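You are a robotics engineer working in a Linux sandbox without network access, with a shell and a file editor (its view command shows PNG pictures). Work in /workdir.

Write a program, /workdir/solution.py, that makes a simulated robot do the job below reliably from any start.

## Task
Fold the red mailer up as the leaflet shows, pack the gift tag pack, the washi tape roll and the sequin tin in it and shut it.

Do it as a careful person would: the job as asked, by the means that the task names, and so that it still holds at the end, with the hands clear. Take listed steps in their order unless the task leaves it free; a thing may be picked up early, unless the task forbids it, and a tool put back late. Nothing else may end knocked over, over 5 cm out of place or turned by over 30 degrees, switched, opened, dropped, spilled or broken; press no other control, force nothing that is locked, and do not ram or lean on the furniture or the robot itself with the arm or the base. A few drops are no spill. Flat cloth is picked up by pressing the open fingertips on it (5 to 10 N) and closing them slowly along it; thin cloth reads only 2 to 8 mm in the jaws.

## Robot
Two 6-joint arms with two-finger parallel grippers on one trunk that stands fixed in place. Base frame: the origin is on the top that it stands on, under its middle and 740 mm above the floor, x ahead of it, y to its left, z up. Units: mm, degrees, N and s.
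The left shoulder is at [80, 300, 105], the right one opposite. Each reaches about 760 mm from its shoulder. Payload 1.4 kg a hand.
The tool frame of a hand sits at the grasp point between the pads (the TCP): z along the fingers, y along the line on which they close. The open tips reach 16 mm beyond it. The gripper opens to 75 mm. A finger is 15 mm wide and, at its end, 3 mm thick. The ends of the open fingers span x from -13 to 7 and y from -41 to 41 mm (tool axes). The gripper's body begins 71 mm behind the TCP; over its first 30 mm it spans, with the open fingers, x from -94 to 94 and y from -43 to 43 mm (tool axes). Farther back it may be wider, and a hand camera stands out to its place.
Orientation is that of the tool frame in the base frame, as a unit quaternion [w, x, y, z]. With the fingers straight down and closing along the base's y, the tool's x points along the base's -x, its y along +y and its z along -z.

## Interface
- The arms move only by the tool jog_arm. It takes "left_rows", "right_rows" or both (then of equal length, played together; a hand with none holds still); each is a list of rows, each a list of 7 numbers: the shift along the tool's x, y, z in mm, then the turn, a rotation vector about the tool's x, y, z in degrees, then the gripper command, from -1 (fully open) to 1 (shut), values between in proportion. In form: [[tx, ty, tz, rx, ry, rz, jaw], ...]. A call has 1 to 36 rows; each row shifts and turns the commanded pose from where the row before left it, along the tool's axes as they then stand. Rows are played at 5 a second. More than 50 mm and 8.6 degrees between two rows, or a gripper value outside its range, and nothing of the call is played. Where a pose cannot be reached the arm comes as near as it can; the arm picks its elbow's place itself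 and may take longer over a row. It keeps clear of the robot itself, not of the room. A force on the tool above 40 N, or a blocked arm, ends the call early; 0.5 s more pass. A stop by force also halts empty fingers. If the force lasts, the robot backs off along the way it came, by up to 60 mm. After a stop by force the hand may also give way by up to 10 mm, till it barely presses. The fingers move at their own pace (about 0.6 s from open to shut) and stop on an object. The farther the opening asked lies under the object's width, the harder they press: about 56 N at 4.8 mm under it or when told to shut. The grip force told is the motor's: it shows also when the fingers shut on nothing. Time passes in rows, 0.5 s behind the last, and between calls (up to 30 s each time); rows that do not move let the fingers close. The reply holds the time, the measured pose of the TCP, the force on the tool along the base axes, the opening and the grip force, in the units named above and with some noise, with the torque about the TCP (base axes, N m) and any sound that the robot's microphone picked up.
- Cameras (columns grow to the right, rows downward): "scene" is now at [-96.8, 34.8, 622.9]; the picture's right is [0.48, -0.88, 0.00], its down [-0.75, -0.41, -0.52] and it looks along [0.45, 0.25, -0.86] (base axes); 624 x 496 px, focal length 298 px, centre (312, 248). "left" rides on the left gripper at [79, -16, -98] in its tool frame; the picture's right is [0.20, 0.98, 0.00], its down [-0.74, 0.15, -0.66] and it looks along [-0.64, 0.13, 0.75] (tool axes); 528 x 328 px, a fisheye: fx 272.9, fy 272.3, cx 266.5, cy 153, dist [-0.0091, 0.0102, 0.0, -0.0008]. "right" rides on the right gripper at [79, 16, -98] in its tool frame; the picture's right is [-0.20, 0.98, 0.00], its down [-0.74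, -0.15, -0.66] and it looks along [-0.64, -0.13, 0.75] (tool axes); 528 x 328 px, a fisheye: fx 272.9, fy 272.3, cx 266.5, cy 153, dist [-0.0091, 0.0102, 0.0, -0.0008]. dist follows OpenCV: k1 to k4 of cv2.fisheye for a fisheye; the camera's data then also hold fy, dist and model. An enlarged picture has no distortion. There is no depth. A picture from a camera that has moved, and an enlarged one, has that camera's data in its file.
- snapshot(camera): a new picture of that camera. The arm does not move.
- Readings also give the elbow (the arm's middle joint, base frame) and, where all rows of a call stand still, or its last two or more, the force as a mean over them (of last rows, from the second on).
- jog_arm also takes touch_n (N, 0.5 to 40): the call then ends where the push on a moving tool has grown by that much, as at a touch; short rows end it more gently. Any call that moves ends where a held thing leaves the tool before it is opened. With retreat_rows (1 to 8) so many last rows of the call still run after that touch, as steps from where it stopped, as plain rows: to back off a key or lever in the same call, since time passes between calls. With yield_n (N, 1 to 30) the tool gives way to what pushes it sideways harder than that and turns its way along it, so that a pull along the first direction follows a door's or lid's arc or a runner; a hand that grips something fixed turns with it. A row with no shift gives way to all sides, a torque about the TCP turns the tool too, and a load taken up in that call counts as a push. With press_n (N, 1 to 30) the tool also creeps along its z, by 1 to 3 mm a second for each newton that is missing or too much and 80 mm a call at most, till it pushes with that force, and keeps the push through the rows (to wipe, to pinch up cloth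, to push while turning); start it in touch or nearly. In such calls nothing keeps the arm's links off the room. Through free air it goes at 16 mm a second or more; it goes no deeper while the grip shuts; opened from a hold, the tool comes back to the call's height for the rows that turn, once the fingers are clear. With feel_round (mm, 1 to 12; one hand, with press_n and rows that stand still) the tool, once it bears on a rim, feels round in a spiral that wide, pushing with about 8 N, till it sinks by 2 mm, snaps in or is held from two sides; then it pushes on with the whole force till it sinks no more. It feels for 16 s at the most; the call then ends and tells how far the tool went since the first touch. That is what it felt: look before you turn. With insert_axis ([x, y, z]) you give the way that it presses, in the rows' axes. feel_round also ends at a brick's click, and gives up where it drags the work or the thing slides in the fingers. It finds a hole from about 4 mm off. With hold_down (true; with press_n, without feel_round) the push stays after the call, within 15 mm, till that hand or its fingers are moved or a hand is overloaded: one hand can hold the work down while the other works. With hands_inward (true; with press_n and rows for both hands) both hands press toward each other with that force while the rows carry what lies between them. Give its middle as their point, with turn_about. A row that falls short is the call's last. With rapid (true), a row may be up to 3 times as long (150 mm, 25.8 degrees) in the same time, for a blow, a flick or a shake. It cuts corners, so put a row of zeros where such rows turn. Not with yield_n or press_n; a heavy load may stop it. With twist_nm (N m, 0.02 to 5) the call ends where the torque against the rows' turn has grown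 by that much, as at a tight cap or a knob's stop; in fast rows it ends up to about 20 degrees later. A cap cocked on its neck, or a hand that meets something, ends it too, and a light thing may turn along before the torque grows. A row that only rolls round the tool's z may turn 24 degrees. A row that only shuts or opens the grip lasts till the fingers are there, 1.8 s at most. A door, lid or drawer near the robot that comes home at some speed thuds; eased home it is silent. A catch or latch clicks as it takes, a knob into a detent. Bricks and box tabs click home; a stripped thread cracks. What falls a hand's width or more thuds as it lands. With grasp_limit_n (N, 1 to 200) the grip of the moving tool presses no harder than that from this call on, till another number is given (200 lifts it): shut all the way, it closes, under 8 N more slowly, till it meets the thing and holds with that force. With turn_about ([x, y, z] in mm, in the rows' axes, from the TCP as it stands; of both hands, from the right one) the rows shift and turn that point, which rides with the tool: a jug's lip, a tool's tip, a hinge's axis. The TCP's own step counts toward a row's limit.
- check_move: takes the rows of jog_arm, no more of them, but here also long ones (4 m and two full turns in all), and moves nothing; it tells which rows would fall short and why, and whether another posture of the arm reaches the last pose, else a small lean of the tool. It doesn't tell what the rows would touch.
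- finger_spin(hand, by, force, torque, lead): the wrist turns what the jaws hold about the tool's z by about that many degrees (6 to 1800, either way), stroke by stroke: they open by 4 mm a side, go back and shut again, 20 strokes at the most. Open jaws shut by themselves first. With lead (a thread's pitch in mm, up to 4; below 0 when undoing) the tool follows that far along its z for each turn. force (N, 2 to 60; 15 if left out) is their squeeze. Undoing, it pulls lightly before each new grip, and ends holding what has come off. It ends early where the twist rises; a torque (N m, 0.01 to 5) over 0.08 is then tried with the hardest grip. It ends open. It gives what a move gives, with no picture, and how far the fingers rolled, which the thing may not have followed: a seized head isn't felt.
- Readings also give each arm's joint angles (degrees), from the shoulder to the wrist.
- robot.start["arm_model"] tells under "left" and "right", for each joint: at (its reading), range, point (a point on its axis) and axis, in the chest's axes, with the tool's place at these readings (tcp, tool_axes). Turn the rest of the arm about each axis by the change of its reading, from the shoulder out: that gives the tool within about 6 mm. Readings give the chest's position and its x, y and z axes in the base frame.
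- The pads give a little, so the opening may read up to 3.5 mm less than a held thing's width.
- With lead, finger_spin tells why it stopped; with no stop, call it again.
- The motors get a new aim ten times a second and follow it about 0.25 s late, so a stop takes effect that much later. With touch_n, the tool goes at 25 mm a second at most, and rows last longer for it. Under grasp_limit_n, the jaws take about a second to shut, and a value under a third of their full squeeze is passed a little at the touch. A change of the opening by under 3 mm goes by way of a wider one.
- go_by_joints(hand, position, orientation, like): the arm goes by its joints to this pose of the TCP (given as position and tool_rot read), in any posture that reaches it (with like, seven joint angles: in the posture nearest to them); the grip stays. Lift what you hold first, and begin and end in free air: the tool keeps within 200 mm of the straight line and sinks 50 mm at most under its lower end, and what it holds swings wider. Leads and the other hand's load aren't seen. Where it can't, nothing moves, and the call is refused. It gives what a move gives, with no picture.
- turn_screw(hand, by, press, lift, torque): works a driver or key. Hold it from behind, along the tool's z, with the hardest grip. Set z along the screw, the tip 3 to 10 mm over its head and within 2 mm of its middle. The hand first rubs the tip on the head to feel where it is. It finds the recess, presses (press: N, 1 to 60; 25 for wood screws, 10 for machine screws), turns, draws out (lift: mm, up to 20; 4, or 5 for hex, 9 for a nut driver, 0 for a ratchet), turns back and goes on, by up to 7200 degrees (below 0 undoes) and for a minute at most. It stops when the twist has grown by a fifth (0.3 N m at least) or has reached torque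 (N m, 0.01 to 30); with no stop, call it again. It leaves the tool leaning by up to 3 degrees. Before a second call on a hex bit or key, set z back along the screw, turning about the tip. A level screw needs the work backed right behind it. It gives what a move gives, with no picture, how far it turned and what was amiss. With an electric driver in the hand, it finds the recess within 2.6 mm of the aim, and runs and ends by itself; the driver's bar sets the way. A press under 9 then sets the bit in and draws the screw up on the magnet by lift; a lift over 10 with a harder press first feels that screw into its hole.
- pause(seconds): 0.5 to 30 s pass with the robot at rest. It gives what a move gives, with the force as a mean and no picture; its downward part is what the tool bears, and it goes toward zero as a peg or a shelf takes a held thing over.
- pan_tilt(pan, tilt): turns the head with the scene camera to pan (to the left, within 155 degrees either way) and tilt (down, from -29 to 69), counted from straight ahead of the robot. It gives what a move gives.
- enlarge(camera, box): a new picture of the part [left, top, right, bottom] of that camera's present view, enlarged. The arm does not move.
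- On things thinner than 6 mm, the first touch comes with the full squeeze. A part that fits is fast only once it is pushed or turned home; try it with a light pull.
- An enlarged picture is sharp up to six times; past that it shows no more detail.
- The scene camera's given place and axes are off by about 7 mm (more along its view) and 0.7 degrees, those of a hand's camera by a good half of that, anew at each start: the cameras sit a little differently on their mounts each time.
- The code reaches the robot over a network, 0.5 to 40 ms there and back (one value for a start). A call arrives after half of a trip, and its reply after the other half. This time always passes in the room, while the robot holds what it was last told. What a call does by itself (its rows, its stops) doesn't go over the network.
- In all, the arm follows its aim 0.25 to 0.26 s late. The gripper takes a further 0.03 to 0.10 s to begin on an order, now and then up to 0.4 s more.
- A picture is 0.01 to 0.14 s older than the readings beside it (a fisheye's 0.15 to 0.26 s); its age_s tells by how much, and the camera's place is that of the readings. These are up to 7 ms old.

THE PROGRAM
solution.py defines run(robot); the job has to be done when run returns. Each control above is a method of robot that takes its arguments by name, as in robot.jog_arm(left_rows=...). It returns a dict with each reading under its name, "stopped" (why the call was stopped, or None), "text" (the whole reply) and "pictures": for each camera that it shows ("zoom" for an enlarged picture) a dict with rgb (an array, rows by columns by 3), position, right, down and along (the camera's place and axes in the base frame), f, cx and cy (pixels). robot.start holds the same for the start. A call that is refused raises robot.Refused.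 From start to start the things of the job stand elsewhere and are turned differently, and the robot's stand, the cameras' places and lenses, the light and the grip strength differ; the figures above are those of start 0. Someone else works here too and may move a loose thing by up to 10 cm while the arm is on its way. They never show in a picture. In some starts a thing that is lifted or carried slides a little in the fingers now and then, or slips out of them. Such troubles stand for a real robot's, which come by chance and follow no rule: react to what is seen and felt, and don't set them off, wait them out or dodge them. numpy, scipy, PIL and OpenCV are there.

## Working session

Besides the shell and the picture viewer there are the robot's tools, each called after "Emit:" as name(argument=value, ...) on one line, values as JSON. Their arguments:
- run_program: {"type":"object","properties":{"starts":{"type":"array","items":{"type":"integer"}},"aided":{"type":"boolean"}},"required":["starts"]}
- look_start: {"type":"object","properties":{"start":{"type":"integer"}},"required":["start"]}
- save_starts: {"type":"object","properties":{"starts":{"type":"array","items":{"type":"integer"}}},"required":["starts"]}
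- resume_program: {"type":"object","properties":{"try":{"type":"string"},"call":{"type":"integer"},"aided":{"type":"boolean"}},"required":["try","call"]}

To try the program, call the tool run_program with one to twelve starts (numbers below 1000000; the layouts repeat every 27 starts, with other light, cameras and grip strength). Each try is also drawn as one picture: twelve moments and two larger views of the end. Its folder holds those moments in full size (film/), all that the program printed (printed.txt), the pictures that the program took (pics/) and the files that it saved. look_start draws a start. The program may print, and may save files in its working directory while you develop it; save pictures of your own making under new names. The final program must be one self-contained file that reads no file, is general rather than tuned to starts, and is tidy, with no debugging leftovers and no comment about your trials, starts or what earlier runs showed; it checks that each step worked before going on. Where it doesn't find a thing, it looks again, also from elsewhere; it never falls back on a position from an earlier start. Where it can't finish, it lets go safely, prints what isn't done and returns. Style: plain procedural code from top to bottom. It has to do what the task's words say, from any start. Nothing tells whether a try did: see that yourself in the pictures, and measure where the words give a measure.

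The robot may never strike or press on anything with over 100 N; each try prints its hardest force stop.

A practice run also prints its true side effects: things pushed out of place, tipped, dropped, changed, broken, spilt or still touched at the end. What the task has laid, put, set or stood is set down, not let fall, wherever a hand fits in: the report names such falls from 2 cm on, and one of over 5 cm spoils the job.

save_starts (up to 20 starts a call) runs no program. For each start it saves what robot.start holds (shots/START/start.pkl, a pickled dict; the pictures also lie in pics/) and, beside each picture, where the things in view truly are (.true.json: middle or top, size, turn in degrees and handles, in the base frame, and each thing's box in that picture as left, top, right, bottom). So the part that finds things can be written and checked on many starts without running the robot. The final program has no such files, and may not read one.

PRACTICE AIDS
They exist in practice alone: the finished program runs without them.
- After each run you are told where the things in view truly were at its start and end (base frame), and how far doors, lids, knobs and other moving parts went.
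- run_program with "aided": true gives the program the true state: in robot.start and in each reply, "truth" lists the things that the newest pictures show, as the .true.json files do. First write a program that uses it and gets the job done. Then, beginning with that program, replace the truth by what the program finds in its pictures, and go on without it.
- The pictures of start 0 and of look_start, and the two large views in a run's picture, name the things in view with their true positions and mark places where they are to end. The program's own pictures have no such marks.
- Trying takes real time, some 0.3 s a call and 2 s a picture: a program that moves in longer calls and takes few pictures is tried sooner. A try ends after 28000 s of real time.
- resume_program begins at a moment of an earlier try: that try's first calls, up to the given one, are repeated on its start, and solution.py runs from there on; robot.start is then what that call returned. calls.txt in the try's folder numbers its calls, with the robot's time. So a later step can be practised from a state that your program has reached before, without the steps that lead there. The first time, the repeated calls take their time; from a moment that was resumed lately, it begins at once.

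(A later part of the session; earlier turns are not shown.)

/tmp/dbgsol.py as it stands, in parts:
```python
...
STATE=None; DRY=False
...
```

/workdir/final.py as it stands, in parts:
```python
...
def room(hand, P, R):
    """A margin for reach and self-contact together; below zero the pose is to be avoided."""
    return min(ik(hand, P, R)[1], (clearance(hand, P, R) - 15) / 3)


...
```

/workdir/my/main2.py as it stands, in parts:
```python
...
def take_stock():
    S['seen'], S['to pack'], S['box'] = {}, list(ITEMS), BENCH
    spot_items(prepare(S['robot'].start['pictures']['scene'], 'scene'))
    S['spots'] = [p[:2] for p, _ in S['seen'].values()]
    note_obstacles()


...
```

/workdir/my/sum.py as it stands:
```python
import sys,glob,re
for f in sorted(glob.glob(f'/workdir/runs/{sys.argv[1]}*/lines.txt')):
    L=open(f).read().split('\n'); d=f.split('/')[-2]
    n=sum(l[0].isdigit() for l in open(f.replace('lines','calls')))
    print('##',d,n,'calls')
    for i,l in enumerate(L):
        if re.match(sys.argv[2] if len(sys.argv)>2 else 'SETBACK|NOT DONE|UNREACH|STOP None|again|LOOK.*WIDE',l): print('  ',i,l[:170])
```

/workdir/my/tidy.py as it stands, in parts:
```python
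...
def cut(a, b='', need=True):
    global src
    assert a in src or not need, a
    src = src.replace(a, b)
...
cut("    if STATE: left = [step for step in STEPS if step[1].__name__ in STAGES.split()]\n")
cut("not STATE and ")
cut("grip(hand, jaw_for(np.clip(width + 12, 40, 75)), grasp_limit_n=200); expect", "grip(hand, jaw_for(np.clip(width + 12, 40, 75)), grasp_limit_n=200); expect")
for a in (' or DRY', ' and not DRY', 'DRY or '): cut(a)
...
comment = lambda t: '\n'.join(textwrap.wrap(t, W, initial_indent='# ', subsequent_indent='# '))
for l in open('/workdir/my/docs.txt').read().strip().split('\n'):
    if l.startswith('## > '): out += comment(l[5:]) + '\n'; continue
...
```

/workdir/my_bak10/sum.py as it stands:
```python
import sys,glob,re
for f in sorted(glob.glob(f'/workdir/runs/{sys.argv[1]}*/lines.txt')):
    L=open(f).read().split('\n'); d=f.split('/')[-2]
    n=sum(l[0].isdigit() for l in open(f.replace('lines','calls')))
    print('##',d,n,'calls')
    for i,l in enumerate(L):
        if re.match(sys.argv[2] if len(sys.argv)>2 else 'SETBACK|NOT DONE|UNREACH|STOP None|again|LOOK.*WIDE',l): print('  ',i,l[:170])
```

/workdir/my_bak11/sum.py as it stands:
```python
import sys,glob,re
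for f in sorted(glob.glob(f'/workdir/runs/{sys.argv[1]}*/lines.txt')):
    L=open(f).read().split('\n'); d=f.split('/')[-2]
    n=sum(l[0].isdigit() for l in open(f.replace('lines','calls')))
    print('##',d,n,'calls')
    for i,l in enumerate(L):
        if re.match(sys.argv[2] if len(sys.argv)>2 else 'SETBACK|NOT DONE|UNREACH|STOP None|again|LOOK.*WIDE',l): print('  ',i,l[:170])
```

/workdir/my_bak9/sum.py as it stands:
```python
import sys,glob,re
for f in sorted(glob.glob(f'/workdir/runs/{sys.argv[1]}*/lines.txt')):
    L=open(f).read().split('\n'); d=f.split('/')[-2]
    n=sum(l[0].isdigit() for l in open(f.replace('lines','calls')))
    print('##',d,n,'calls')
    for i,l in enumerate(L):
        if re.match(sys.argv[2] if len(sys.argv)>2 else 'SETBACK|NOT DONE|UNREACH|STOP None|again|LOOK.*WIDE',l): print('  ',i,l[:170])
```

```bash
cd /workdir && cat my/main2.py && cat r.sh
```

```text
BENCH = dict(x=275, y=0, yaw=270)
TUCKING_SPOT = dict(x=285, y=-15, yaw=270)
SHUTTING_SPOT = dict(x=268, y=-10, yaw=252)
ITEMS = {'gift tag pack': (20, -2, 30), 'washi tape roll': (-19, 24, 40), 'sequin tin': (-34, -22, 18)}
LID_STATES = dict(lid=90, tuck=90, back=90), dict(lid=50, tuck=65), dict(lid=20, tuck=55)
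POSTURES = {'back': ([(13, 338, 103, -7, 152, -91), (11, 301, 56, -17, 142, -97), (12, 334, 45, -13, 146, -95), (10, 274, 70, -19, 137, -99)],
                     [(-11, -80, 84, 0, 167, 66), (-11, -25, 26, 0, 167, 66), (-24, -90, 90, 0, 180, 0)]),
            'wall': ([(-262, -1, 22, -93, 93, -50), (-287, -1, 39, -93, 93, -50), (-93, 104, 44, -91, 91, -52), (-203, 82, 67, -93, 93, -50),
                      (-202, -82, 69, 0, 126, 0), (-149, -59, 36, 0, 126, 0), (-154, -82, 34, 0, 126, 0)], [(66, -85, 70, 173, 0, -50)])}
DIPS = 0, -1.5, 1.5
TABLE = (-120, -750), (600, 750)


def attempts(what, count=3):
    yield from range(count)
    raise Unfinished(what)


def until(done, what, count):
    yield from takewhile(lambda _: not done(), range(count))
    if not done():
        raise Unfinished(what)


def tried(step, *args):
    try:
        step(*args)
        return True
    except Setback as setback:
        say('SETBACK', step.__name__, setback)
        clear_hands()
        return False


def go_home(*hands):
    play({h: joint_path(h, *home(h)) for h in hands or BASE})
    for hand in hands or BASE:
        settle(hand, 25, 2)


def clear_hands():
    for hand in sorted(BASE, key=lambda h: ('held', h) in S):
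        if np.linalg.norm(S['cmd'][hand][0] - home(hand)[0]) > 25:
            for step in (unload, set_down, part_fingers, back_off, leave):
                with suppress(Setback):
                    step(hand)


def look(*outcomes):
    before = S['box']
    priors = [{**before, **outcome} for outcome in (*outcomes, {})]
    spread = dict(x=8, y=8, yaw=3, **{wall: 3 for wall in ('front', 'back') if before.get(wall, 0) > 10})
    if any(('held', hand) in S for hand in BASE):
        spread.pop('front', None)
    spread.update({k: np.clip(abs(v - before.get(k, 0)) / 3, 6, 15) for outcome in outcomes for k, v in outcome.items()})
    for wide in (0, 1):
        view = close_up(np.vstack([rim_points(prior) for prior in priors]), 25 + 25 * wide)
        box = best_fit(view, priors, spread)
        if misfit(view, box) < 700:
            break
        spin = (priors[0]['yaw'] - before['yaw'] + 180) % 360 - 180
        on_the_way = lambda t: dict(yaw=before['yaw'] + t * spin, **{k: before[k] + t * (priors[0][k] - before[k]) for k in 'xy'})
        stages = (0, 0.33, 0.67, 1) if pose_of(priors[0]) != pose_of(before) else (0,)
        priors = [box] + [{**prior, **on_the_way(t)} for prior in priors for t in stages]
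        spread = {**{k: 2 * v for k, v in spread.items()}, 'x': 35, 'y': 35, 'yaw': 15}
    S['box'] = {**box, 'yaw': (box['yaw'] + 30) % 360 - 30}
    looked(view, S['box'], misfit(view, box), wide)
    if misfit(view, box) > 5400:
        raise Setback('the mailer is not where it was')
    return S['box']


def find_again():
    for pan in (15, -20, 45):
        box = S['box']
        around = [{**box, 'x': box['x'] + dx, 'y': box['y'] + dy} for dx, dy in product((0, -80, 80), repeat=2)]
        S['box'] = best_fit(head(pan, 62), around, dict(x=30, y=30, yaw=18))
        with suppress(Setback):
            return look()
    raise Unfinished('make out how the mailer lies')


def look_across(hand, *outcomes):
    box, way = S['box'], SIDE[hand] * turn(UP, 20 * SIDE[hand]) @ axes(S['box'])[0]
    swing(hand, *pose_at(hand, inside(box, 0, 10, 150) - 200 * way, frame(lean(way, 43), -way)), jaw=-1)
    wait(0.5)
    view = snap(hand)
    S['box'] = best_fit(view, [{**box, **outcome} for outcome in (*outcomes, {})], dict(x=3, y=3, yaw=1.5, back=3, lid=10, tuck=10))
    looked(view, S['box'], misfit(view, S['box']), 0, hand)
    return misfit(view, S['box']) < 1200


def lid_opening():
    return 181 - angle('back') - angle('lid')


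def angle(panel):
    return S['box'].get(panel, 0)


def ease_at(box, task, hand):
    B, mirror = turn(UP, box['yaw']), np.array([SIDE[hand], 1, 1])
    poses = [(h, np.array(posture)) for h, postures in zip((hand, OTHER[hand]), POSTURES[task]) for posture in postures]
    return min(leeway(h, [box['x'], box['y'], 0] + B @ (mirror * p[:3]), B @ (mirror[:, None] * rotation(p[3:]) * mirror[[1, 0, 2]])) for h, p in poses)


def crowding(box):
    points = rim_points(box)
    x, y, z = points.T
    robot = np.minimum(np.hypot(x + 0.3 * z, y) - 25, np.hypot(x - 60, abs(y) - 300) - 50)[z > 10]
    return 0.7 * max(0, 12 - obstacle_gap(points)) + 1.5 * max(0, 10 - robot.min(initial=10))


def roomy(wanted, ease=lambda box: 0, turns=0, span=(6, 8)):
    placed = lambda d: {k: wanted[k] + v for k, v in zip(('x', 'y', 'yaw'), d)}
    least, best = np.inf, np.zeros(3)
    for step, counts in [(20, (*span, turns)), (6, (2, 2, min(turns, 2)))]:
        offsets = best + step * np.array([*product(*(range(-n, n + 1) for n in counts))]) / [1, 1, 4]
        for detour, d in sorted(((0.04 * np.linalg.norm(d * [1, 1, 4]), d) for d in offsets), key=lambda pair: pair[0]):
            cost = detour + (crowding({**S['box'], **placed(d)}) if detour < least else 0)
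            cost += 3 * max(0, -ease(placed(d))) if cost < least else 0
            if cost < least:
                least, best = cost, d
            if cost < 4 and not detour:
                return {**placed(d), 'cost': cost}
    say('ROOMY', show(wanted), best, '%.0f' % least)
    return {**placed(best), 'cost': least}


def route_to(goal):
    box = S['box']
    placed = lambda stop: dict(zip(('x', 'y', 'yaw'), stop))
    start = np.array([box['x'], box['y'], box['yaw']])
    avoided = 250 if angle('back') < 15 else box['yaw'] + 180
    spin = (goal['yaw'] - avoided) % 360 - (box['yaw'] - avoided) % 360
    way = np.array([goal['x'] - box['x'], goal['y'] - box['y'], spin])
    offsets = np.array([*product(range(-60, 61, 10), range(-75, 76, 15), [0])])
    routes, costs = start[None, None], np.zeros(1)
    for t in np.linspace(0, 1, 11)[1:]:
        stops = start + t * way + (offsets if t < 1 else np.zeros((1, 3)))
        total = costs[:, None] + 0.004 * cdist(routes[:, -1], stops) ** 2
        routes = np.concatenate([routes[total.argmin(0)], stops[:, None]], 1)
        costs = total.min(0) + [crowding({**box, 'front': 85, **placed(stop)}) for stop in stops]
    return [placed(stop) for stop in routes[0]]


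def note_obstacles():
    S['leaflet'] = locate_leaflet(head(15, 62)) or S.get('leaflet')
    S['board'] = locate_board(S['scene']); say('board', S['board'] and S['board'][::2])


def front_flipper(box):
    edge = inside(box, 0, -125, 0)
    options = [(hand, near_end(box, hand, x)) for hand in nearest_first(edge) if SIDE[hand] * edge[1] > -130 for x in (30, -15)]
    return max(((min(2, flip_grasp(hand, box, 'front', x, 52, (0, 12, -12))[0]), hand, x) for hand, x in options), key=lambda option: option[0])


def front_gap(box):
    points = [inside(box, x, y, 0) for x in range(-150, 151, 25) for y in (-125, -62)]
    return cdist(points, [0 * UP, *BASE.values()]).min()


def flipping_ease(box):
    return min(front_flipper(box)[0] - 2, (front_gap(box) - 62) / 5, (box['x'] - 190) / 5, (135 - box['y']) / 5)


def find_blank():
    for pan, tilt in [(15, 62), (-25, 62), (50, 60), (0, 45)]:
        score, box = locate_blank(head(pan, tilt))
        if score > 0.45:
            S['box'] = fit_edges(close_up(rim_points(box), 12), box, dict(x=30, y=30, yaw=15), (16, 10, 6, 3))[0]
            say('blank', show(S['box']), '%.2f' % score, 'true', ts())
            return S['box']
    raise Unfinished('find the mailer')


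def centre_blank():
    for _ in range(5):
        box = find_blank()
        middle = 175 + 60 * axes(box)[0][1]
        goal = roomy(dict(x=np.clip(box['x'] + 10, middle - 15, middle + 20), y=10, yaw=box['yaw']), flipping_ease)
        if lies_at(goal, 40) or goal['cost'] > 15 or goal['y'] > max(box['y'], 80):
            return
        tried(slide, box, goal); expect(0, 'slid', **goal)
        go_home()
    find_blank()


def calibrate():
    for _ in attempts('match the cameras to the arms', 2):
        scene = close_up(rim_points(S['box']), 12)
        pictures = {hand: [] for hand in BASE}
        for hand, m in SIDE.items():
            for x, y, z, azimuth, tilt, roll in VIEWPOINTS:
                swing(hand, *pose_at(hand, [x, m * y, z], pointing(np.array([1., 0, 0]), m * azimuth, tilt, m * roll)), jaw=-1)
                wait(0.5)
                pictures[hand].append(snap(hand))
            go_home(hand)
        solved = solve_errors(S['box'], scene, pictures)
        if solved:
            break
        find_blank()
    S['box'], S['error'] = solved
    for hand in BASE:
        sync(hand)
    set_gauge(S['box']); say(S['error'])
    note_obstacles()


def make_room(first):
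    box = S['box']
    goals = {degrees: roomy(pivoted(box, degrees), flipping_ease) for degrees in (0, 48, -48)}
    degrees = min(goals, key=lambda d: goals[d]['cost'] + abs(d) / (6 if first else 3))
    if degrees:
        tried(shove, box, degrees)
    elif not lies_at(goals[0], 8):
        tried(slide, box, goals[0]); expect(0, 'slid', **goals[0])
    go_home()
    look(pivoted(box, degrees) if degrees else pose_of(goals[0]))


def raise_front():
    for attempt in until(lambda: angle('front') > 17, 'raise the front wall', 10):
        ease, hand, x = front_flipper(S['box'])
        if (ease < 0 or S['box']['x'] < 165 or front_gap(S['box']) < 50) and attempt < 5:
            make_room(attempt == 0)
        else:
            tried(flip, hand, S['box'], 'front', x, 52, 4 + DIPS[attempt % 3], min(18 + attempt, 24))
            go_home()
            look({'front': 35})


def pose_of(box):
    return {k: box[k] for k in ('x', 'y', 'yaw')}


def lies_at(goal, mm=25, degrees=12):
    box = S['box']
    return np.hypot(box['x'] - goal['x'], box['y'] - goal['y']) < mm and abs((box['yaw'] - goal['yaw'] + 180) % 360 - 180) < degrees


def best_carry(hand, goal):
    route = route_to(goal)
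    return max((carry_grasp(h, S['box'], route) for h in (hand, OTHER[hand])), key=lambda option: min(option[0], 110))


def turn_blank(hand, goal):
    for _ in until(lambda: lies_at(goal, 28, 9), 'turn the blank', 5):
        raise_front()
        _, carrier, R, route = best_carry(hand, goal); say('carry', carrier, round(_, 1), show(route[-1]))
        if tried(carry, carrier, S['box'], R, route):
            leave(carrier)
        look({**pose_of(route[-1]), 'front': 42})


def raise_back(hand):
    for attempt in until(lambda: angle('back') > 79, 'raise the back wall', 8):
        if angle('back') < 15:
            S['box'] = {**pose_of(S['box']), 'front': angle('front')}
            tried(flip, hand, S['box'], 'tuck', 25 * SIDE[hand], 40, 5 + DIPS[attempt % 3], min(12 + 3 * attempt, 24))
            go_home()
            if look({'tuck': 15})['tuck'] < 3:
                continue
        tried(bend_back, hand, OTHER[hand])
        S['box'].update(lid=0, tuck=0)
        look({'back': 86, 'lid': 0, ('back ear', 1): -10, ('back ear', -1): -10}, {'back': 35})


def bend_back(hand, holder):
    pin_floor(S['box'], holder)
    box = look()
    if angle('back') < 15:
        lift_lid(box, hand)
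        box = look({'back': 30, 'lid': 4, 'tuck': 0})
    else:
        swing(hand, *pose_at(hand, over_crease(box, hand, 290, 25), facing_crease(box, hand, 60)), jaw=1)
    if angle('back') > 15:
        crease_back(box, hand)
    go_home(hand)
    unpress(holder, 15)
    back_off(holder, 80)
    go_home(holder)


def steady_front(hand):
    if ('held', hand) in S:
        return
    goal = pose_of(roomy(BENCH, lambda box: ease_at(box, 'wall', OTHER[hand]), 4))
    for _ in attempts('take hold of the front wall'):
        if tried(hold_wall, S['box'], hand, goal):
            S['box']['front'] = 83
            look(goal)
            if pinching(hand) and lies_at(goal):
                return
            let_go(hand)
        look({**goal, 'front': 45})


def turn_in_ear(hand, wall):
    ear = wall + ' ear', -SIDE[hand]
    for _ in until(lambda: angle(ear) > 70, f'fold a {wall} ear in', 5):
        steady_front(OTHER[hand])
        tried(fold_ear, S['box'], hand, wall)
        look({ear: 97} if wall == 'front' else {ear: 88, 'back': angle('back') - 8})
    S['box'][ear] = 90


def build_side(hand):
    box = S['box']
    (roll_side if angle(('outer', -SIDE[hand])) < 15 else catch_side)(box, hand)
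    comb_side(box, hand)
    lock_side(box, hand)
    leave(hand)
    let_go(OTHER[hand])


def erect_side(hand):
    side = [(name, -SIDE[hand]) for name in ('outer', 'top', 'inner')]
    for attempt in until(lambda: angle(side[0]) > 75, 'lock a side wall', 4):
        steady_front(OTHER[hand])
        if angle('back') < 86:
            tried(square_back, S['box'], hand, 30 if attempt else 5)
            look({'back': 86})
        steady_front(OTHER[hand])
        tried(build_side, hand)
        sprung = [dict(zip(side, (48, 45, inner)), front=85 if angle(('outer', SIDE[hand])) else 55) for inner in (64, 0)]
        look(dict(zip(side, (90, 90, 90)), front=85, back=88), *sprung)
    S['box'].update(zip(side, (90, 90, 90)))


def spot_items(view):
    for name in S['to pack']:
        score, *place = locate_item(view, name, *TABLE)
        say('spot', name, '%.2f' % score, *place, true_item(name))
        if score > 0.5:
            S['seen'][name] = place


def search(name):
    if name not in S['seen']:
        go_home()
        spot_items(snap('scene'))
    for x, y in [*S['spots'], (220, 470), (220, -470), (70, 580), (70, -580)]:
        hand = 'left' if y > 0 else 'right'
        out = np.array([x, y, 0]) - BASE[hand]
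        p = BASE[hand] + unit(out) * np.clip(np.linalg.norm(out), 230, 340) + 150 * UP
        if name not in S['seen']:
            for roll in (90, -90):
                swing(hand, *pose_at(hand, p, leaning(hand, p, 5, roll)), jaw=-1)
                wait(0.5)
                spot_items(snap(hand))
            go_home(hand)
    return S['seen'].pop(name, None)


def in_box(p):
    return (abs((p - inside(S['box'], 0, 0, 0)) @ turn(UP, S['box']['yaw']))[:2] < [90, 60]).all()


def seen_in_box(name, view, likeness):
    centre = inside(S['box'], 0, 0, 0)[:2]
    score, p, _ = locate_item(view, name, centre - 90, centre + 90, 19); say('INBOX', name, '%.2f' % score, p, true_item(name))
    return score > likeness and in_box(p) or DRY


def packed(name, closely):
    if seen_in_box(name, close_up(rim_points(S['box']), 25), 0.38):
        return True
    return closely and seen_in_box(name, peek(S['box'], 'left'), 0.55)


def fetch(hand, name, p, yaw):
    x, y, tilt = ITEMS[name]
    p, R, yaw = hover(hand, name, p, yaw, min(tilt, 32))
    for other in [other for other in S['seen'] if yaw is not None and finger_room(p, R, other) < 7]:
        pick(hand, *hover(hand, other, *S['seen'].pop(other), 30)[:2])
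        set_aside(S['box'], hand, other)
        p, R, yaw = hover(hand, name, *S['seen'].pop(name, (p, yaw)), min(tilt, 32))
    pick(hand, p, R)
    box = look()
    place(box, hand, x, y, tilt)
    if yaw is not None:
        nudge(box, hand, y + 12, tilt + 3)
    withdraw(box, hand)


def pack(name):
    released = False
    for _ in attempts(f'pack the {name}', 5):
        place = search(name)
        if in_box(place[0]) if place else released:
            return
        if place:
            released = tried(fetch, S.setdefault('packer', 'left' if place[0][1] > 0 else 'right'), name, *place)
        look(); item_log(name)
        if packed(name, released or not place):
            return


def recentre():
    box = S['box']
    hand = 'left' if box['y'] < 0 else 'right'
    if abs(box['y']) > 24 or not lies_at(BENCH, 50, 8):
        if tried(hold_box, box, hand, BENCH):
            let_go(hand)
        look(BENCH)


def bend_tuck():
    hold_box(S['box'], 'right', TUCKING_SPOT)
    fold_tuck(look(TUCKING_SPOT), 'left')
    go_home('left')
    bring(look({'tuck': 52, 'back': 85}), 'right', SHUTTING_SPOT)
    let_go('right')


def look_at_lid():
    look(*LID_STATES)
    if not look_across('left', *LID_STATES):
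        raise Setback('hand and head see the mailer differently')


def close_lid():
    back_stop(S['box'], 'right')
    look()
    look_across('left')
    if lid_opening() > 16:
        shut(S['box'], 'left')
        go_home('left')
        look_at_lid()
    if lid_opening() <= 16:
        press_home(S['box'], 'left')
    go_home('left')
    back_off('right', 90)
    go_home('right')


def take_stock():
    S['seen'], S['to pack'], S['box'] = {}, list(ITEMS), BENCH
    spot_items(prepare(S['robot'].start['pictures']['scene'], 'scene'))
    S['spots'] = [p[:2] for p, _ in S['seen'].values()]
    note_obstacles()


def cramped():
    return all(sideways_spot(hand)['cost'] >= 25 for hand in BASE)


def move_leaflet(sense):
    note_obstacles()
    foot, B = S['leaflet']
    hand = 'left' if foot @ B[:, 0] > 0 else 'right'
    goal = foot + sense * S.setdefault('leaflet shift', 285 * SIDE[hand] * B[:, 0])
    for attempt in until(lambda: np.linalg.norm(S['leaflet'][0] - goal) < 32, 'move the leaflet', 3):
        tried(slide_leaflet, hand, goal, 32 + 14 * attempt)
        note_obstacles(); say('LEAF', S['leaflet'][0], goal, true_item('mailer leaflet'))


def sideways_spot(turner):
    wanted = dict(x=272, y=97 * SIDE[turner], yaw=90 + 95 * SIDE[turner])
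    return roomy(wanted, lambda box: ease_at(box, 'back', OTHER[turner]) - 2, 3)


def survey():
    go_home()
    centre_blank()
    calibrate()
    mark('calibrated')


def front_up():
    raise_front()
    spots = {hand: sideways_spot(hand) for hand in BASE}
    stops = {hand: len(best_carry(hand, spots[hand])[3]) for hand in BASE}; say('carry', stops)
    S['turner'] = hand = min(BASE, key=lambda h: spots[h]['cost'] ** 2 / 15 - 3 * stops[h] + 10 * (SIDE[h] * axes(S['box'])[0][0] > 0))
    turn_blank(hand, spots[hand]); mark('sideways')


def back_up():
    hand = S['turner']
    raise_back(OTHER[hand])
    turn_blank(hand, roomy(dict(x=285, y=55 * SIDE[hand], yaw=90 + 138 * SIDE[hand])))
    turn_blank(hand, roomy(dict(x=280, y=0, yaw=270))); mark('benched')


def ears_in():
    for hand in BASE:
        if ('held', hand) in S:
            go_home(OTHER[hand])
            let_go(hand)
            look({'front': 50})
        turn_in_ear(hand, 'front')
        turn_in_ear(hand, 'back')
    mark('ears')


def sides_up():
    for hand in ('right', 'left'):
        erect_side(hand); mark('erected')


def pack_all():
    while S['to pack']:
        pack(S['to pack'][0])
        del S['to pack'][0]
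    go_home(); mark('packed')


def wings_in():
    wings = [('wing', m) for m in (1, -1)]
    for _ in until(lambda: min(map(angle, wings)) > 84, 'fold the lid wings', 4):
        recentre()
        if min(map(angle, wings)) < 42:
            tried(bend_wings, S['box'])
            look({'lid': 0, **dict.fromkeys(wings, 58)})
        if min(map(angle, wings)) > 42:
            tried(crease_wings, S['box'])
            go_home()
            look({'lid': 0, **dict.fromkeys(wings, 93)})
    S['box'].update(dict.fromkeys(wings, 93))


def tuck_in():
    for _ in attempts('fold the tuck flap'):
        recentre()
        tried(bend_tuck)
        if look({**SHUTTING_SPOT, 'tuck': 52})['tuck'] > 35:
            mark('folded')
            return


def lid_down():
    for _ in attempts('shut the lid', 5):
        tried(close_lid)
        look_at_lid()
        go_home()
        if lid_opening() < 5:
            return


STEPS = [('find the mailer', survey), ('raise the front wall', front_up), ('raise the back wall', back_up),
         ('turn the ears in', ears_in), ('lock the side walls', sides_up), ('pack the three things', pack_all),
         ('fold the lid wings', wings_in), ('fold the tuck flap', tuck_in), ('shut the lid', lid_down)]


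def run(robot):
    begin(robot)
    left = list(STEPS)
    if STATE: left = [step for step in STEPS if step[1].__name__ in STAGES.split()]
    if not STATE: take_stock()
    if not STATE and S['leaflet'] and cramped():
        left = [('move the leaflet aside', lambda: move_leaflet(1)), *left, ('put the leaflet back', lambda: move_leaflet(-1))]
    try:
        while left:
            what, step = left[0]
            for _ in attempts(what):
                if tried(step):
                    break
                if step is not survey:
                    find_again()
            del left[0]
        print('The mailer is folded, packed and shut.')
    except Exception as trouble:
        say('NOT DONE', trouble); say(traceback.format_exc() * (not isinstance(trouble, Unfinished)))
        clear_hands()
        print(f'Could not {trouble}.' if isinstance(trouble, Unfinished) else repr(trouble), 'Not done:', ', '.join(what for what, _ in left))
    dump()
#!/bin/bash
# r.sh "stages" [run call [nodry]]: build the pipeline with these stages, optionally from a saved state, and dry-run it
cd /workdir; if [ -n "$2" ]; then python3 my/state.py $2 $3 > /tmp/state.py; else echo > /tmp/state.py; fi
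if [ "$1" = all ]; then echo > /tmp/stages.py; else echo "STAGES = '$1'" > /tmp/stages.py; fi
./b.sh my/lib.py my/vis.py my/dbg.py /tmp/state.py my/ops.py my/main2.py /tmp/stages.py; [ -n "$2" ] && [ -z "$4" ] && python3 my/dry.py; python3 my/undef.py
```

```bash
cd /workdir && diff my_bak11/lib.py my/lib.py; diff my_bak11/ops.py my/ops.py; diff my_bak11/vis.py my/vis.py; ls my_bak11
```

```text
122a123,129
> def wall_gap(hand, P, R):
>     if not S.get('leaflet'):
>         return 100
>     foot, B = S['leaflet']
>     return 170 - (chain(hand, ik(hand, P, R)[0])[2][3] - foot) @ B[:, 1]
> 
> 
127c134
<     return min(room(hand, P, R), (min(obstacle_gap(points), pole, other_arm) - 12) / 3)
---
>     return min(room(hand, P, R), (min(obstacle_gap(points), wall_gap(hand, P, R), pole, other_arm) - 12) / 3)
41a42,57
> def slide_leaflet(hand, goal, depth):
>     foot, B = S['leaflet']
>     way, up = SIDE[hand] * B[:, 0], B @ [0, 0.47, 0.88]
>     p = foot + 6 * B[:, 1] + (depth - 210) * way + 112 * up
>     R = tool(hand, p, way - 0.27 * up, cross(way, up))
>     if np.linalg.norm(tip_of(hand) - p) < 160:
>         shift(hand, np.clip((tip_of(hand) - p) @ way + depth + 45, 0, 60) * -way, jaw=-1)
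>     swing(hand, *pose_at(hand, p - (depth + 35) * way, R), jaw=-1); say('LEAF by', tip_of(hand), force(hand), true_item('mailer leaflet'))
>     move(hand, [pose_at(hand, p, R)], step=15)
>     grip(hand, 1, 5, grasp_limit_n=20); say('LEAF grip', S['last'][hand + '_width'], tip_of(hand), force(hand), true_item('mailer leaflet'))
>     if pinching(hand):
>         shift(hand, goal - foot, step=10); say('LEAF slid', S['last'][hand + '_width'], tip_of(hand), force(hand), true_item('mailer leaflet'))
>     grip(hand, -1, grasp_limit_n=200)
>     shift(hand, -(depth + 35) * way, step=20)
> 
> 
an.py
blank.png
c1.py
cal.py
cal2.py
cal3.py
cal4.py
cal5.py
cm.py
cuts.txt
dbg.py
docs.txt
dry.py
e10.py
e11.py
e12.py
e13.py
e14.py
e15.py
e16.py
e17.py
e18.py
e19.py
e20.py
e21.py
e22.py
e23.py
e24.py
e25.py
e26.py
e27.py
e7.py
e8.py
e9.py
ends.py
fe.py
fl.py
g.png
geo.py
it1.py
it2.py
it3.py
kin.py
leaf.png
lg.py
lib.py
lk.py
m0.png
m1.png
m2.png
main1.py
main2.py
mo.py
mont.py
mv.py
o.png
ob.py
old
ops.py
packsearch.py
pm.py
pr1.py
pr2.py
pr3.py
probe.py
rec.py
rect.py
rp.py
sd.py
state.py
stiff.py
sub.py
sum.py
t.py
tidy.py
tk.py
tk1.py
top.py
tv.py
undef.py
v1
v1.py
views.py
vis.py
```

```bash
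cd /workdir && python3 - <<'EOF'
p='my/docs.txt'; t=open(p).read()
def rep(a,b):
    global t
    assert t.count(a)==1,a
    t=t.replace(a,b)
rep("leeway: The margin of room(), also counting the leaflet, the board, the camera pole and the other arm.\n",
    "wall_gap: How far the wrist stays from the wall that may be behind the leaflet.\nleeway: The margin of room(), also counting the leaflet, the wall, the board, the camera pole and the other arm.\n")
rep("shove: Turn","slide_leaflet: Grip the side edge of the standing leaflet and slide it along its width, so that its foot comes to the goal.\nshove: Turn")
rep("flipping_ease:","front_gap: How near the front wall and its ears lie to the camera pole and the feet of the arms.\nflipping_ease:")
rep("route_to: A smooth route of poses from the mailer to the goal, round the obstacles.","route_to: A smooth route of poses from the mailer to the goal, round the obstacles. A flat lid is never swung past the robot.")
rep("room_to_work: Take stock of the table; whether the blank can be turned round on it.\n",
    "take_stock: Note where the things, the leaflet and the board are before anything is moved.\ncramped: Whether the leaflet stands too near for the blank to be turned round.\nmove_leaflet: Slide the leaflet aside (sense 1) or back to its place (sense -1).\n")
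open(p,'w').write(t)
p='my/tidy.py'; t=open(p).read()
rep('cut("not STATE and ")','cut("not STATE and ")\ncut("if not STATE: take_stock()", "take_stock()")')
open(p,'w').write(t)
EOF
python3 my/tidy.py; grep -n "STATE\b\|say(\|true_item\|DRY\|truth\|expect(\|mark(" final.py; diff final_v2.py final.py
```

```text
dropped: ['force']
unused local roomy {'box'}
2426 lines
194a195,202
> def wall_gap(hand, P, R):
>     """How far the wrist stays from the wall that may be behind the leaflet."""
>     if not S.get('leaflet'):
>         return 100
>     foot, B = S['leaflet']
>     return 170 - (chain(hand, ik(hand, P, R)[0])[2][3] - foot) @ B[:, 1]
> 
> 
196c204
<     """The margin of room(), also counting the leaflet, the board, the camera pole and the other arm."""
---
>     """The margin of room(), also counting the leaflet, the wall, the board, the camera pole and the other arm."""
200c208
<     return min(room(hand, P, R), (min(obstacle_gap(points), pole, other_arm) - 12) / 3)
---
>     return min(room(hand, P, R), (min(obstacle_gap(points), wall_gap(hand, P, R), pole, other_arm) - 12) / 3)
1132a1141,1157
> def slide_leaflet(hand, goal, depth):
>     """Grip the side edge of the standing leaflet and slide it along its width, so that its foot comes to the goal."""
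>     foot, B = S['leaflet']
>     way, up = SIDE[hand] * B[:, 0], B @ [0, 0.47, 0.88]
>     p = foot + 6 * B[:, 1] + (depth - 210) * way + 112 * up
>     R = tool(hand, p, way - 0.27 * up, cross(way, up))
>     if np.linalg.norm(tip_of(hand) - p) < 160:
>         shift(hand, np.clip((tip_of(hand) - p) @ way + depth + 45, 0, 60) * -way, jaw=-1)
>     swing(hand, *pose_at(hand, p - (depth + 35) * way, R), jaw=-1)
>     move(hand, [pose_at(hand, p, R)], step=15)
>     grip(hand, 1, 5, grasp_limit_n=20)
>     if pinching(hand):
>         shift(hand, goal - foot, step=10)
>     grip(hand, -1, grasp_limit_n=200)
>     shift(hand, -(depth + 35) * way, step=20)
> 
> 
1829c1854,1856
<     """A smooth route of poses from the mailer to the goal, round the obstacles."""
---
>     """A smooth route of poses from the mailer to the goal, round the obstacles. A flat lid is never swung past the
>     robot.
>     """
1833c1860,1862
<     way = np.array([goal['x'] - box['x'], goal['y'] - box['y'], (goal['yaw'] - box['yaw'] + 180) % 360 - 180])
---
>     avoided = 250 if angle('back') < 15 else box['yaw'] + 180
>     spin = (goal['yaw'] - avoided) % 360 - (box['yaw'] - avoided) % 360
>     way = np.array([goal['x'] - box['x'], goal['y'] - box['y'], spin])
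1852a1882,1887
> def front_gap(box):
>     """How near the front wall and its ears lie to the camera pole and the feet of the arms."""
>     points = [inside(box, x, y, 0) for x in range(-150, 151, 25) for y in (-125, -62)]
>     return cdist(points, [0 * UP, *BASE.values()]).min()
> 
> 
1855c1890
<     return min(front_flipper(box)[0] - 2, (box['x'] - 190) / 5, (135 - box['y']) / 5)
---
>     return min(front_flipper(box)[0] - 2, (front_gap(box) - 62) / 5, (box['x'] - 190) / 5, (135 - box['y']) / 5)
1963c1998,1999
<     S['leaflet'], S['board'] = locate_leaflet(head(15, 62)), locate_board(S['scene'])
---
>     S['leaflet'] = locate_leaflet(head(15, 62)) or S.get('leaflet')
>     S['board'] = locate_board(S['scene'])
1974,1975c2010,2011
< def room_to_work():
<     """Take stock of the table; whether the blank can be turned round on it."""
---
> def take_stock():
>     """Note where the things, the leaflet and the board are before anything is moved."""
1980c2016,2031
<     return any(sideways_spot(hand)['cost'] < 25 for hand in BASE)
---
> 
> 
> def cramped():
>     """Whether the leaflet stands too near for the blank to be turned round."""
>     return all(sideways_spot(hand)['cost'] >= 25 for hand in BASE)
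> 
> 
> def move_leaflet(sense):
>     """Slide the leaflet aside (sense 1) or back to its place (sense -1)."""
>     note_obstacles()
>     foot, B = S['leaflet']
>     hand = 'left' if foot @ B[:, 0] > 0 else 'right'
>     goal = foot + sense * S.setdefault('leaflet shift', 285 * SIDE[hand] * B[:, 0])
>     for attempt in until(lambda: np.linalg.norm(S['leaflet'][0] - goal) < 32, 'move the leaflet', 3):
>         tried(slide_leaflet, hand, goal, 32 + 14 * attempt)
>         note_obstacles()
2001c2052
<         if lies_at(goal, 40) or goal['cost'] > 15:
---
>         if lies_at(goal, 40) or goal['cost'] > 15 or goal['y'] > max(box['y'], 80):
2060c2111
<         if (ease < 0 or S['box']['x'] < 165) and attempt < 5:
---
>         if (ease < 0 or S['box']['x'] < 165 or front_gap(S['box']) < 50) and attempt < 5:
2114,2115c2165,2166
<     S['turner'] = hand = min(BASE,
<                              key=lambda h: spots[h]['cost'] - 3 * stops[h] + 10 * (SIDE[h] * axes(S['box'])[0][0] > 0))
---
>     S['turner'] = hand = min(BASE, key=lambda h: spots[h]['cost'] ** 2 / 15 - 3 * stops[h]
>                              + 10 * (SIDE[h] * axes(S['box'])[0][0] > 0))
2358,2360c2409,2412
<     if not room_to_work():
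<         print('The leaflet or the board leaves no room to fold. Not done:', ', '.join(what for what, _ in left))
<         return
---
>     take_stock()
>     if S['leaflet'] and cramped():
>         left = [('move the leaflet aside', lambda: move_leaflet(1)), *left,
>                 ('put the leaflet back', lambda: move_leaflet(-1))]
```

```bash
cd /workdir && cp final.py final_v3.py && cp final.py solution.py && python3 my/sum.py 097 'SETBACK|NOT DONE|STOP' | cut -c1-220 | head -70; nproc
```

```text
## 097_start116 788 calls
   110 STOP None ["row 9 (row 9: the arm would meet the robot's body; short by 8.0 mm and 2.0 degrees)"]
   134 STOP None ["row 1 (row 1: the arm would meet the robot's body; short by 1.0 mm and 3.0 degrees)"]
   135 STOP None ["row 1 (row 1: the arm would meet the robot's body; short by 6.0 mm and 0.0 degrees)"]
   136 STOP None ["row 9 (row 9: the arm would meet the robot's body; short by 21.0 mm and 0.0 degrees)"]
   211 SETBACK build_side a finger came down on the side wall
   340 SETBACK close_lid the finger missed the tuck flap
   341 STOP None ['row 7 (row 7: joint 4 at its end (1 is at the shoulder); short by 17.0 mm and 0.0 degrees)']
   358 STOP stopped in row 9 (left hand): the held thing left the tool; the commanded pose is now the measured one []
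## 097_start12 612 calls
   64 STOP stopped in row 10 (right hand): the held thing left the tool; the commanded pose is now the measured one []
   65 STOP stopped in row 1 (right hand): the held thing left the tool; the commanded pose is now the measured one []
   247 STOP None ["row 16 (row 16: the arm would meet the robot's body; short by 13.0 mm and 1.0 degrees)"]
   248 STOP None ["row 1 (row 1: the arm would meet the robot's body; short by 25.0 mm and 3.0 degrees)"]
   249 STOP None ["row 1 (row 1: the arm would meet the robot's body; short by 24.0 mm and 3.0 degrees)"]
   250 STOP None ["row 1 (row 1: the arm would meet the robot's body; short by 24.0 mm and 3.0 degrees)"]
   251 STOP None ["row 1 (row 1: the arm would meet the robot's body; short by 24.0 mm and 3.0 degrees)"]
   252 STOP None ["row 1 (row 1: the arm would meet the robot's body; short by 24.0 mm and 3.0 degrees)"]
   253 SETBACK hold_box out of reach
   266 STOP None ["row 5 (row 5: the arm would meet the robot's body; short by 9.0 mm and 4.0 degrees)"]
   267 STOP None ["row 1 (row 1: the arm would meet the robot's body; short by 13.0 mm and 5.0 degrees)"]
   268 STOP None ["row 1 (row 1: the arm would meet the robot's body; short by 13.0 mm and 5.0 degrees)"]
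   269 STOP None ["row 1 (row 1: the arm would meet the robot's body; short by 12.0 mm and 5.0 degrees)"]
   270 STOP None ["row 1 (row 1: the arm would meet the robot's body; short by 13.0 mm and 5.0 degrees)"]
   271 STOP None ["row 1 (row 1: the arm would meet the robot's body; short by 13.0 mm and 5.0 degrees)"]
   272 SETBACK bend_wings out of reach
   273 STOP None ["row 1 (row 1: the arm would meet the robot's body; short by 23.0 mm and 0.0 degrees)"]
   274 STOP None ["row 1 (row 1: the arm would meet the robot's body; short by 23.0 mm and 0.0 degrees)"]
   275 STOP None ["row 1 (row 1: the arm would meet the robot's body; short by 23.0 mm and 0.0 degrees)"]
   276 STOP None ["row 1 (row 1: the arm would meet the robot's body; short by 23.0 mm and 0.0 degrees)"]
   277 STOP None ["row 1 (row 1: the arm would meet the robot's body; short by 23.0 mm and 0.0 degrees)"]
   278 STOP None ["row 1 (row 1: the arm would meet the robot's body; short by 23.0 mm and 0.0 degrees)"]
## 097_start39 616 calls
   328 STOP stopped in row 7 (left hand): the held thing left the tool; the commanded pose is now the measured one []
## 097_start66 599 calls
   244 STOP None ["row 16 (row 16: the arm would meet the robot's body; short by 25.0 mm and 3.0 degrees)"]
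   301 STOP stopped in row 4 (left hand): the held thing left the tool; the commanded pose is now the measured one []
   305 STOP stopped in row 8 (left hand): the held thing left the tool; the commanded pose is now the measured one []
## 097_start93 591 calls
   58 STOP stopped in row 8 (right hand): the held thing left the tool; the commanded pose is now the measured one []
   59 STOP stopped in row 3 (right hand): the held thing left the tool; the commanded pose is now the measured one []
   298 STOP stopped in row 5 (left hand): the held thing left the tool; the commanded pose is now the measured one []
2
```

Emit:
run_program(starts=[118,119,120,121,122,123,124,125,126,127,128,129], aided=false)

```text
start 118: the program ran to its end; ended at 981 s after 547 calls; force stops 1, the hardest at 40 N; side effects: none; picture: runs/098_start118/film.png
truly, at the start (base frame, mm): red mailer middle [248.0, 168.0, 2.0], turned 57.0 degrees; gift tag pack middle [176.0, 598.0, 14.0], turned 60.0 degrees; red mailer inside top [245.0, 170.0, 3.0], turned 57.0 degrees; washi tape roll middle [252.0, 550.0, 14.0], turned 57.0 degrees; sequin tin middle [328.0, 501.0, 14.0], turned 57.0 degrees; red mailer right inner wall middle [358.0, 338.0, 2.0], turned to 0.0 degrees (shut 90.0, open 0.0); red mailer right wall top middle [338.0, 309.0, 2.0], turned to 0.0 degrees (shut 90.0, open 0.0); red mailer right front ear middle [393.0, 221.0, 2.0], turned to -0.0 degrees (shut 90.0, open 0.0); red mailer right outer wall middle [319.0, 278.0, 2.0], turned to 0.0 degrees (shut 90.0, open 0.0); red mailer right back ear middle [236.0, 321.0, 2.0], turned to 0.0 degrees (shut 90.0, open 0.0); red mailer front wall middle [327.0, 118.0, 2.0], turned to 0.0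 degrees (shut 90.0, open 0.0); red mailer back wall middle [169.0, 219.0, 2.0], turned to -0.0 degrees (shut 90.0, open 0.0); red mailer right lid wing middle [151.0, 363.0, 2.0], turned to 0.0 degrees (shut 90.0, open 0.0); small kit board middle [252.0, 550.0, 3.0], turned 57.0 degrees; red mailer lid middle [91.0, 269.0, 2.0], turned to -0.0 degrees (shut 90.0, open 0.0); red mailer left front ear middle [260.0, 15.0, 2.0], turned to -0.0 degrees (shut 90.0, open 0.0)
truly, at the end (base frame, mm): red mailer middle [267.0, -15.0, 2.0], turned -112.0 degrees; red mailer inside top [271.0, -17.0, 3.0], turned -112.0 degrees; red mailer right wall top middle [231.0, -104.0, 67.0], turned to 85.2 degrees (shut 90.0, open 0.0); red mailer right outer wall middle [230.0, -107.0, 34.0], turned to 89.6 degrees (shut 90.0, open 0.0); red mailer left front ear middle [268.0, 87.0, 35.0], turned to 89.6 degrees (shut 90.0, open 0.0); red mailer right inner wall middle [233.0, -100.0, 35.0], turned to 94.1 degrees (shut 90.0, open 0.0); red mailer left wall top middle [303.0, 73.0, 67.0], turned to 85.0 degrees (shut 90.0, open 0.0); red mailer right lid wing middle [236.0, -95.0, 40.0], turned to 94.4 degrees (shut 90.0, open 0.0); red mailer left outer wall middle [304.0, 76.0, 34.0], turned to 89.6 degrees (shut 90.0, open 0.0); red mailer left inner wall middle [301.0, 69.0, 35.0], turned to 94.4 degrees (shut 90.0, open 0.0); red mailer left lid wing middle [300.0, 64.0, 40.0], turned to 93.1 degrees (shut 90.0, open 0.0); red mailer right front ear middle [197.0, -90.0, 35.0], turned to 89.6 degrees (shut 90.0, open 0.0); red mailer back wall middle [324.0, -38.0, 34.0], turned to 91.2 degrees (shut 90.0, open 0.0); small kit board middle [254.0, 553.0, 3.0], turned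 57.0 degrees; red mailer lid middle [267.0, -16.0, 64.0], turned to 91.0 degrees (shut 90.0, open 0.0); red mailer front wall middle [207.0, 9.0, 34.0], turned to 84.0 degrees (shut 90.0, open 0.0)
truly, parts that move: red mailer right inner wall turns from 90 (shut) to 0 (open) degrees: 0 at the start, 0 to 111.2 on the way, 94.1 at the end; red mailer right wall top turns from 90 (shut) to 0 (open) degrees: 0 at the start, 0 to 96.3 on the way, 85.2 at the end; red mailer right front ear turns from 90 (shut) to 0 (open) degrees: -0 at the start, -0 to 165.8 on the way, 89.6 at the end; red mailer right outer wall turns from 90 (shut) to 0 (open) degrees: 0 at the start, -0.5 to 90.6 on the way, 89.6 at the end; red mailer right back ear turns from 90 (shut) to 0 (open) degrees: 0 at the start, -24.3 to 150.9 on the way, 89.6 at the end; red mailer front wall turns from 90 (shut) to 0 (open) degrees: 0 at the start, 0 to 91 on the way, 84 at the end; red mailer back wall turns from 90 (shut) to 0 (open) degrees: -0 at the start, -0.1 to 145.2 on the way, 91.2 at the end; red mailer right lid wing turns from 90 (shut) to 0 (open) degrees: 0 at the start, 0 to 162.5 on the way, 94.4 at the end
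The mailer is folded, packed and shut.

start 119: the program ran to its end; ended at 957 s after 523 calls; force stops 0; side effects: none; picture: runs/098_start119/film.png
truly, at the start (base frame, mm): red mailer middle [241.0, 203.0, 2.0], turned 123.0 degrees; gift tag pack middle [106.0, 645.0, 14.0], turned -24.0 degrees; red mailer inside top [238.0, 201.0, 3.0], turned 123.0 degrees; washi tape roll middle [65.0, 565.0, 14.0], turned -27.0 degrees; sequin tin middle [24.0, 485.0, 14.0], turned -27.0 degrees; red mailer front wall middle [320.0, 254.0, 2.0], turned to 0.0 degrees (shut 90.0, open 0.0); red mailer left front ear middle [386.0, 150.0, 2.0], turned to -0.0 degrees (shut 90.0, open 0.0); red mailer right front ear middle [253.0, 356.0, 2.0], turned to -0.0 degrees (shut 90.0, open 0.0); red mailer left outer wall middle [312.0, 93.0, 2.0], turned to 0.0 degrees (shut 90.0, open 0.0); red mailer right outer wall middle [171.0, 313.0, 2.0], turned to 0.0 degrees (shut 90.0, open 0.0); red mailer left wall top middle [332.0, 63.0, 2.0], turned to 0.0 degrees (shut 90.0, open 0.0); red mailer right wall top middle [151.0, 343.0, 2.0], turned to 0.0 degrees (shut 90.0, open 0.0); red mailer left inner wall middle [351.0, 33.0, 2.0], turned to 0.0 degrees (shut 90.0, open 0.0); red mailer back wall middle [162.0, 152.0, 2.0], turned to -0.0 degrees (shut 90.0, open 0.0); red mailer right inner wall middle [132.0, 373.0, 2.0], turned to 0.0 degrees (shut 90.0, open 0.0); red mailer left back ear middle [230.0, 50.0, 2.0], turned to 0.0 degrees (shut 90.0, open 0.0)
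truly, at the end (base frame, mm): red mailer middle [288.0, -6.0, 2.0], turned -111.0 degrees; red mailer inside top [292.0, -7.0, 3.0], turned -111.0 degrees; red mailer right wall top middle [255.0, -95.0, 67.0], turned to 82.3 degrees (shut 90.0, open 0.0); red mailer right outer wall middle [253.0, -98.0, 34.0], turned to 89.6 degrees (shut 90.0, open 0.0); red mailer left wall top middle [322.0, 83.0, 67.0], turned to 83.1 degrees (shut 90.0, open 0.0); red mailer right inner wall middle [256.0, -91.0, 35.0], turned to 97.0 degrees (shut 90.0, open 0.0); red mailer right lid wing middle [258.0, -86.0, 40.0], turned to 93.2 degrees (shut 90.0, open 0.0); red mailer left outer wall middle [323.0, 87.0, 34.0], turned to 89.6 degrees (shut 90.0, open 0.0); red mailer left inner wall middle [320.0, 80.0, 35.0], turned to 96.3 degrees (shut 90.0, open 0.0); red mailer left lid wing middle [319.0, 75.0, 40.0], turned to 90.8 degrees (shut 90.0, open 0.0); red mailer right front ear middle [222.0, -82.0, 34.0], turned to 89.6 degrees (shut 90.0, open 0.0); red mailer back wall middle [345.0, -27.0, 34.0], turned to 91.2 degrees (shut 90.0, open 0.0); red mailer lid middle [288.0, -6.0, 64.0], turned to 91.0 degrees (shut 90.0, open 0.0); red mailer front wall middle [230.0, 16.0, 34.0], turned to 87.9 degrees (shut 90.0, open 0.0); red mailer tuck flap middle [233.0, 15.0, 33.0], turned to 88.5 degrees (shut 90.0, open 0.0); small kit board middle [65.0, 569.0, 3.0], turned -27.0 degrees
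truly, parts that move: red mailer front wall turns from 90 (shut) to 0 (open) degrees: 0 at the start, 0 to 90.4 on the way, 87.9 at the end; red mailer left front ear turns from 90 (shut) to 0 (open) degrees: -0 at the start, -0 to 165.7 on the way, 89.6 at the end; red mailer right front ear turns from 90 (shut) to 0 (open) degrees: -0 at the start, -0 to 166.2 on the way, 89.6 at the end; red mailer left outer wall turns from 90 (shut) to 0 (open) degrees: 0 at the start, -0.1 to 90.5 on the way, 89.6 at the end; red mailer right outer wall turns from 90 (shut) to 0 (open) degrees: 0 at the start, 0 to 90.6 on the way, 89.6 at the end; red mailer left wall top turns from 90 (shut) to 0 (open) degrees: 0 at the start, 0 to 98.7 on the way, 83.1 at the end; red mailer right wall top turns from 90 (shut) to 0 (open) degrees: 0 at the start, 0 to 98.4 on the way, 82.3 at the end; red mailer left inner wall turns from 90 (shut) to 0 (open) degrees: 0 at the start, 0 to 104.7 on the way, 96.3 at the end
The mailer is folded, packed and shut.

start 120: the program ran to its end; ended at 1102 s after 574 calls; force stops 0; side effects: none; picture: runs/098_start120/film.png
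truly, at the start (base frame, mm): red mailer middle [140.0, -163.0, 2.0], turned -30.0 degrees; gift tag pack middle [418.0, -184.0, 14.0], turned 35.0 degrees; red mailer inside top [142.0, -160.0, 3.0], turned -30.0 degrees; washi tape roll middle [465.0, -260.0, 14.0], turned 32.0 degrees; sequin tin middle [513.0, -337.0, 14.0], turned 32.0 degrees; small kit board middle [465.0, -260.0, 3.0], turned 32.0 degrees; red mailer right inner wall middle [316.0, -264.0, 2.0], turned to 0.0 degrees (shut 90.0, open 0.0); red mailer right wall top middle [285.0, -246.0, 2.0], turned to 0.0 degrees (shut 90.0, open 0.0); red mailer right outer wall middle [254.0, -228.0, 2.0], turned to 0.0 degrees (shut 90.0, open 0.0); red mailer right back ear middle [293.0, -144.0, 2.0], turned to 0.0 degrees (shut 90.0, open 0.0); red mailer right front ear middle [201.0, -305.0, 2.0], turned to -0.0 degrees (shut 90.0, open 0.0); mailer leaflet middle [490.0, 124.0, 133.0], turned -48.0 degrees; red mailer right lid wing middle [330.0, -56.0, 2.0], turned to 0.0 degrees (shut 90.0, open 0.0); red mailer tuck flap middle [277.0, 76.0, 2.0], turned to -0.0 degrees (shut 90.0, open 0.0); red mailer back wall middle [187.0, -82.0, 2.0], turned to -0.0 degrees (shut 90.0, open 0.0); red mailer front wall middle [94.0, -245.0, 2.0], turned to 0.0 degrees (shut 90.0, open 0.0)
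truly, at the end (base frame, mm): red mailer middle [280.0, -8.0, 2.0], turned -111.0 degrees; red mailer right wall top middle [246.0, -97.0, 67.0], turned to 84.6 degrees (shut 90.0, open 0.0); red mailer left front ear middle [280.0, 94.0, 34.0], turned to 89.6 degrees (shut 90.0, open 0.0); small kit board middle [474.0, -279.0, 3.0], turned 36.0 degrees; red mailer left wall top middle [314.0, 81.0, 67.0], turned to 86.2 degrees (shut 90.0, open 0.0); red mailer right outer wall middle [245.0, -100.0, 34.0], turned to 89.6 degrees (shut 90.0, open 0.0); red mailer left outer wall middle [315.0, 84.0, 34.0], turned to 89.6 degrees (shut 90.0, open 0.0); red mailer right inner wall middle [247.0, -93.0, 35.0], turned to 94.8 degrees (shut 90.0, open 0.0); red mailer right lid wing middle [249.0, -88.0, 40.0], turned to 92.2 degrees (shut 90.0, open 0.0); red mailer left inner wall middle [312.0, 78.0, 35.0], turned to 93.1 degrees (shut 90.0, open 0.0); red mailer left lid wing middle [311.0, 72.0, 40.0], turned to 93.6 degrees (shut 90.0, open 0.0); red mailer right front ear middle [213.0, -84.0, 34.0], turned to 89.5 degrees (shut 90.0, open 0.0); mailer leaflet middle [493.0, 120.0, 133.0], turned -48.0 degrees; red mailer back wall middle [337.0, -29.0, 34.0], turned to 91.2 degrees (shut 90.0, open 0.0); red mailer lid middle [280.0, -8.0, 64.0], turned to 91.0 degrees (shut 90.0, open 0.0); red mailer front wall middle [221.0, 15.0, 34.0], turned to 87.1 degrees (shut 90.0, open 0.0)
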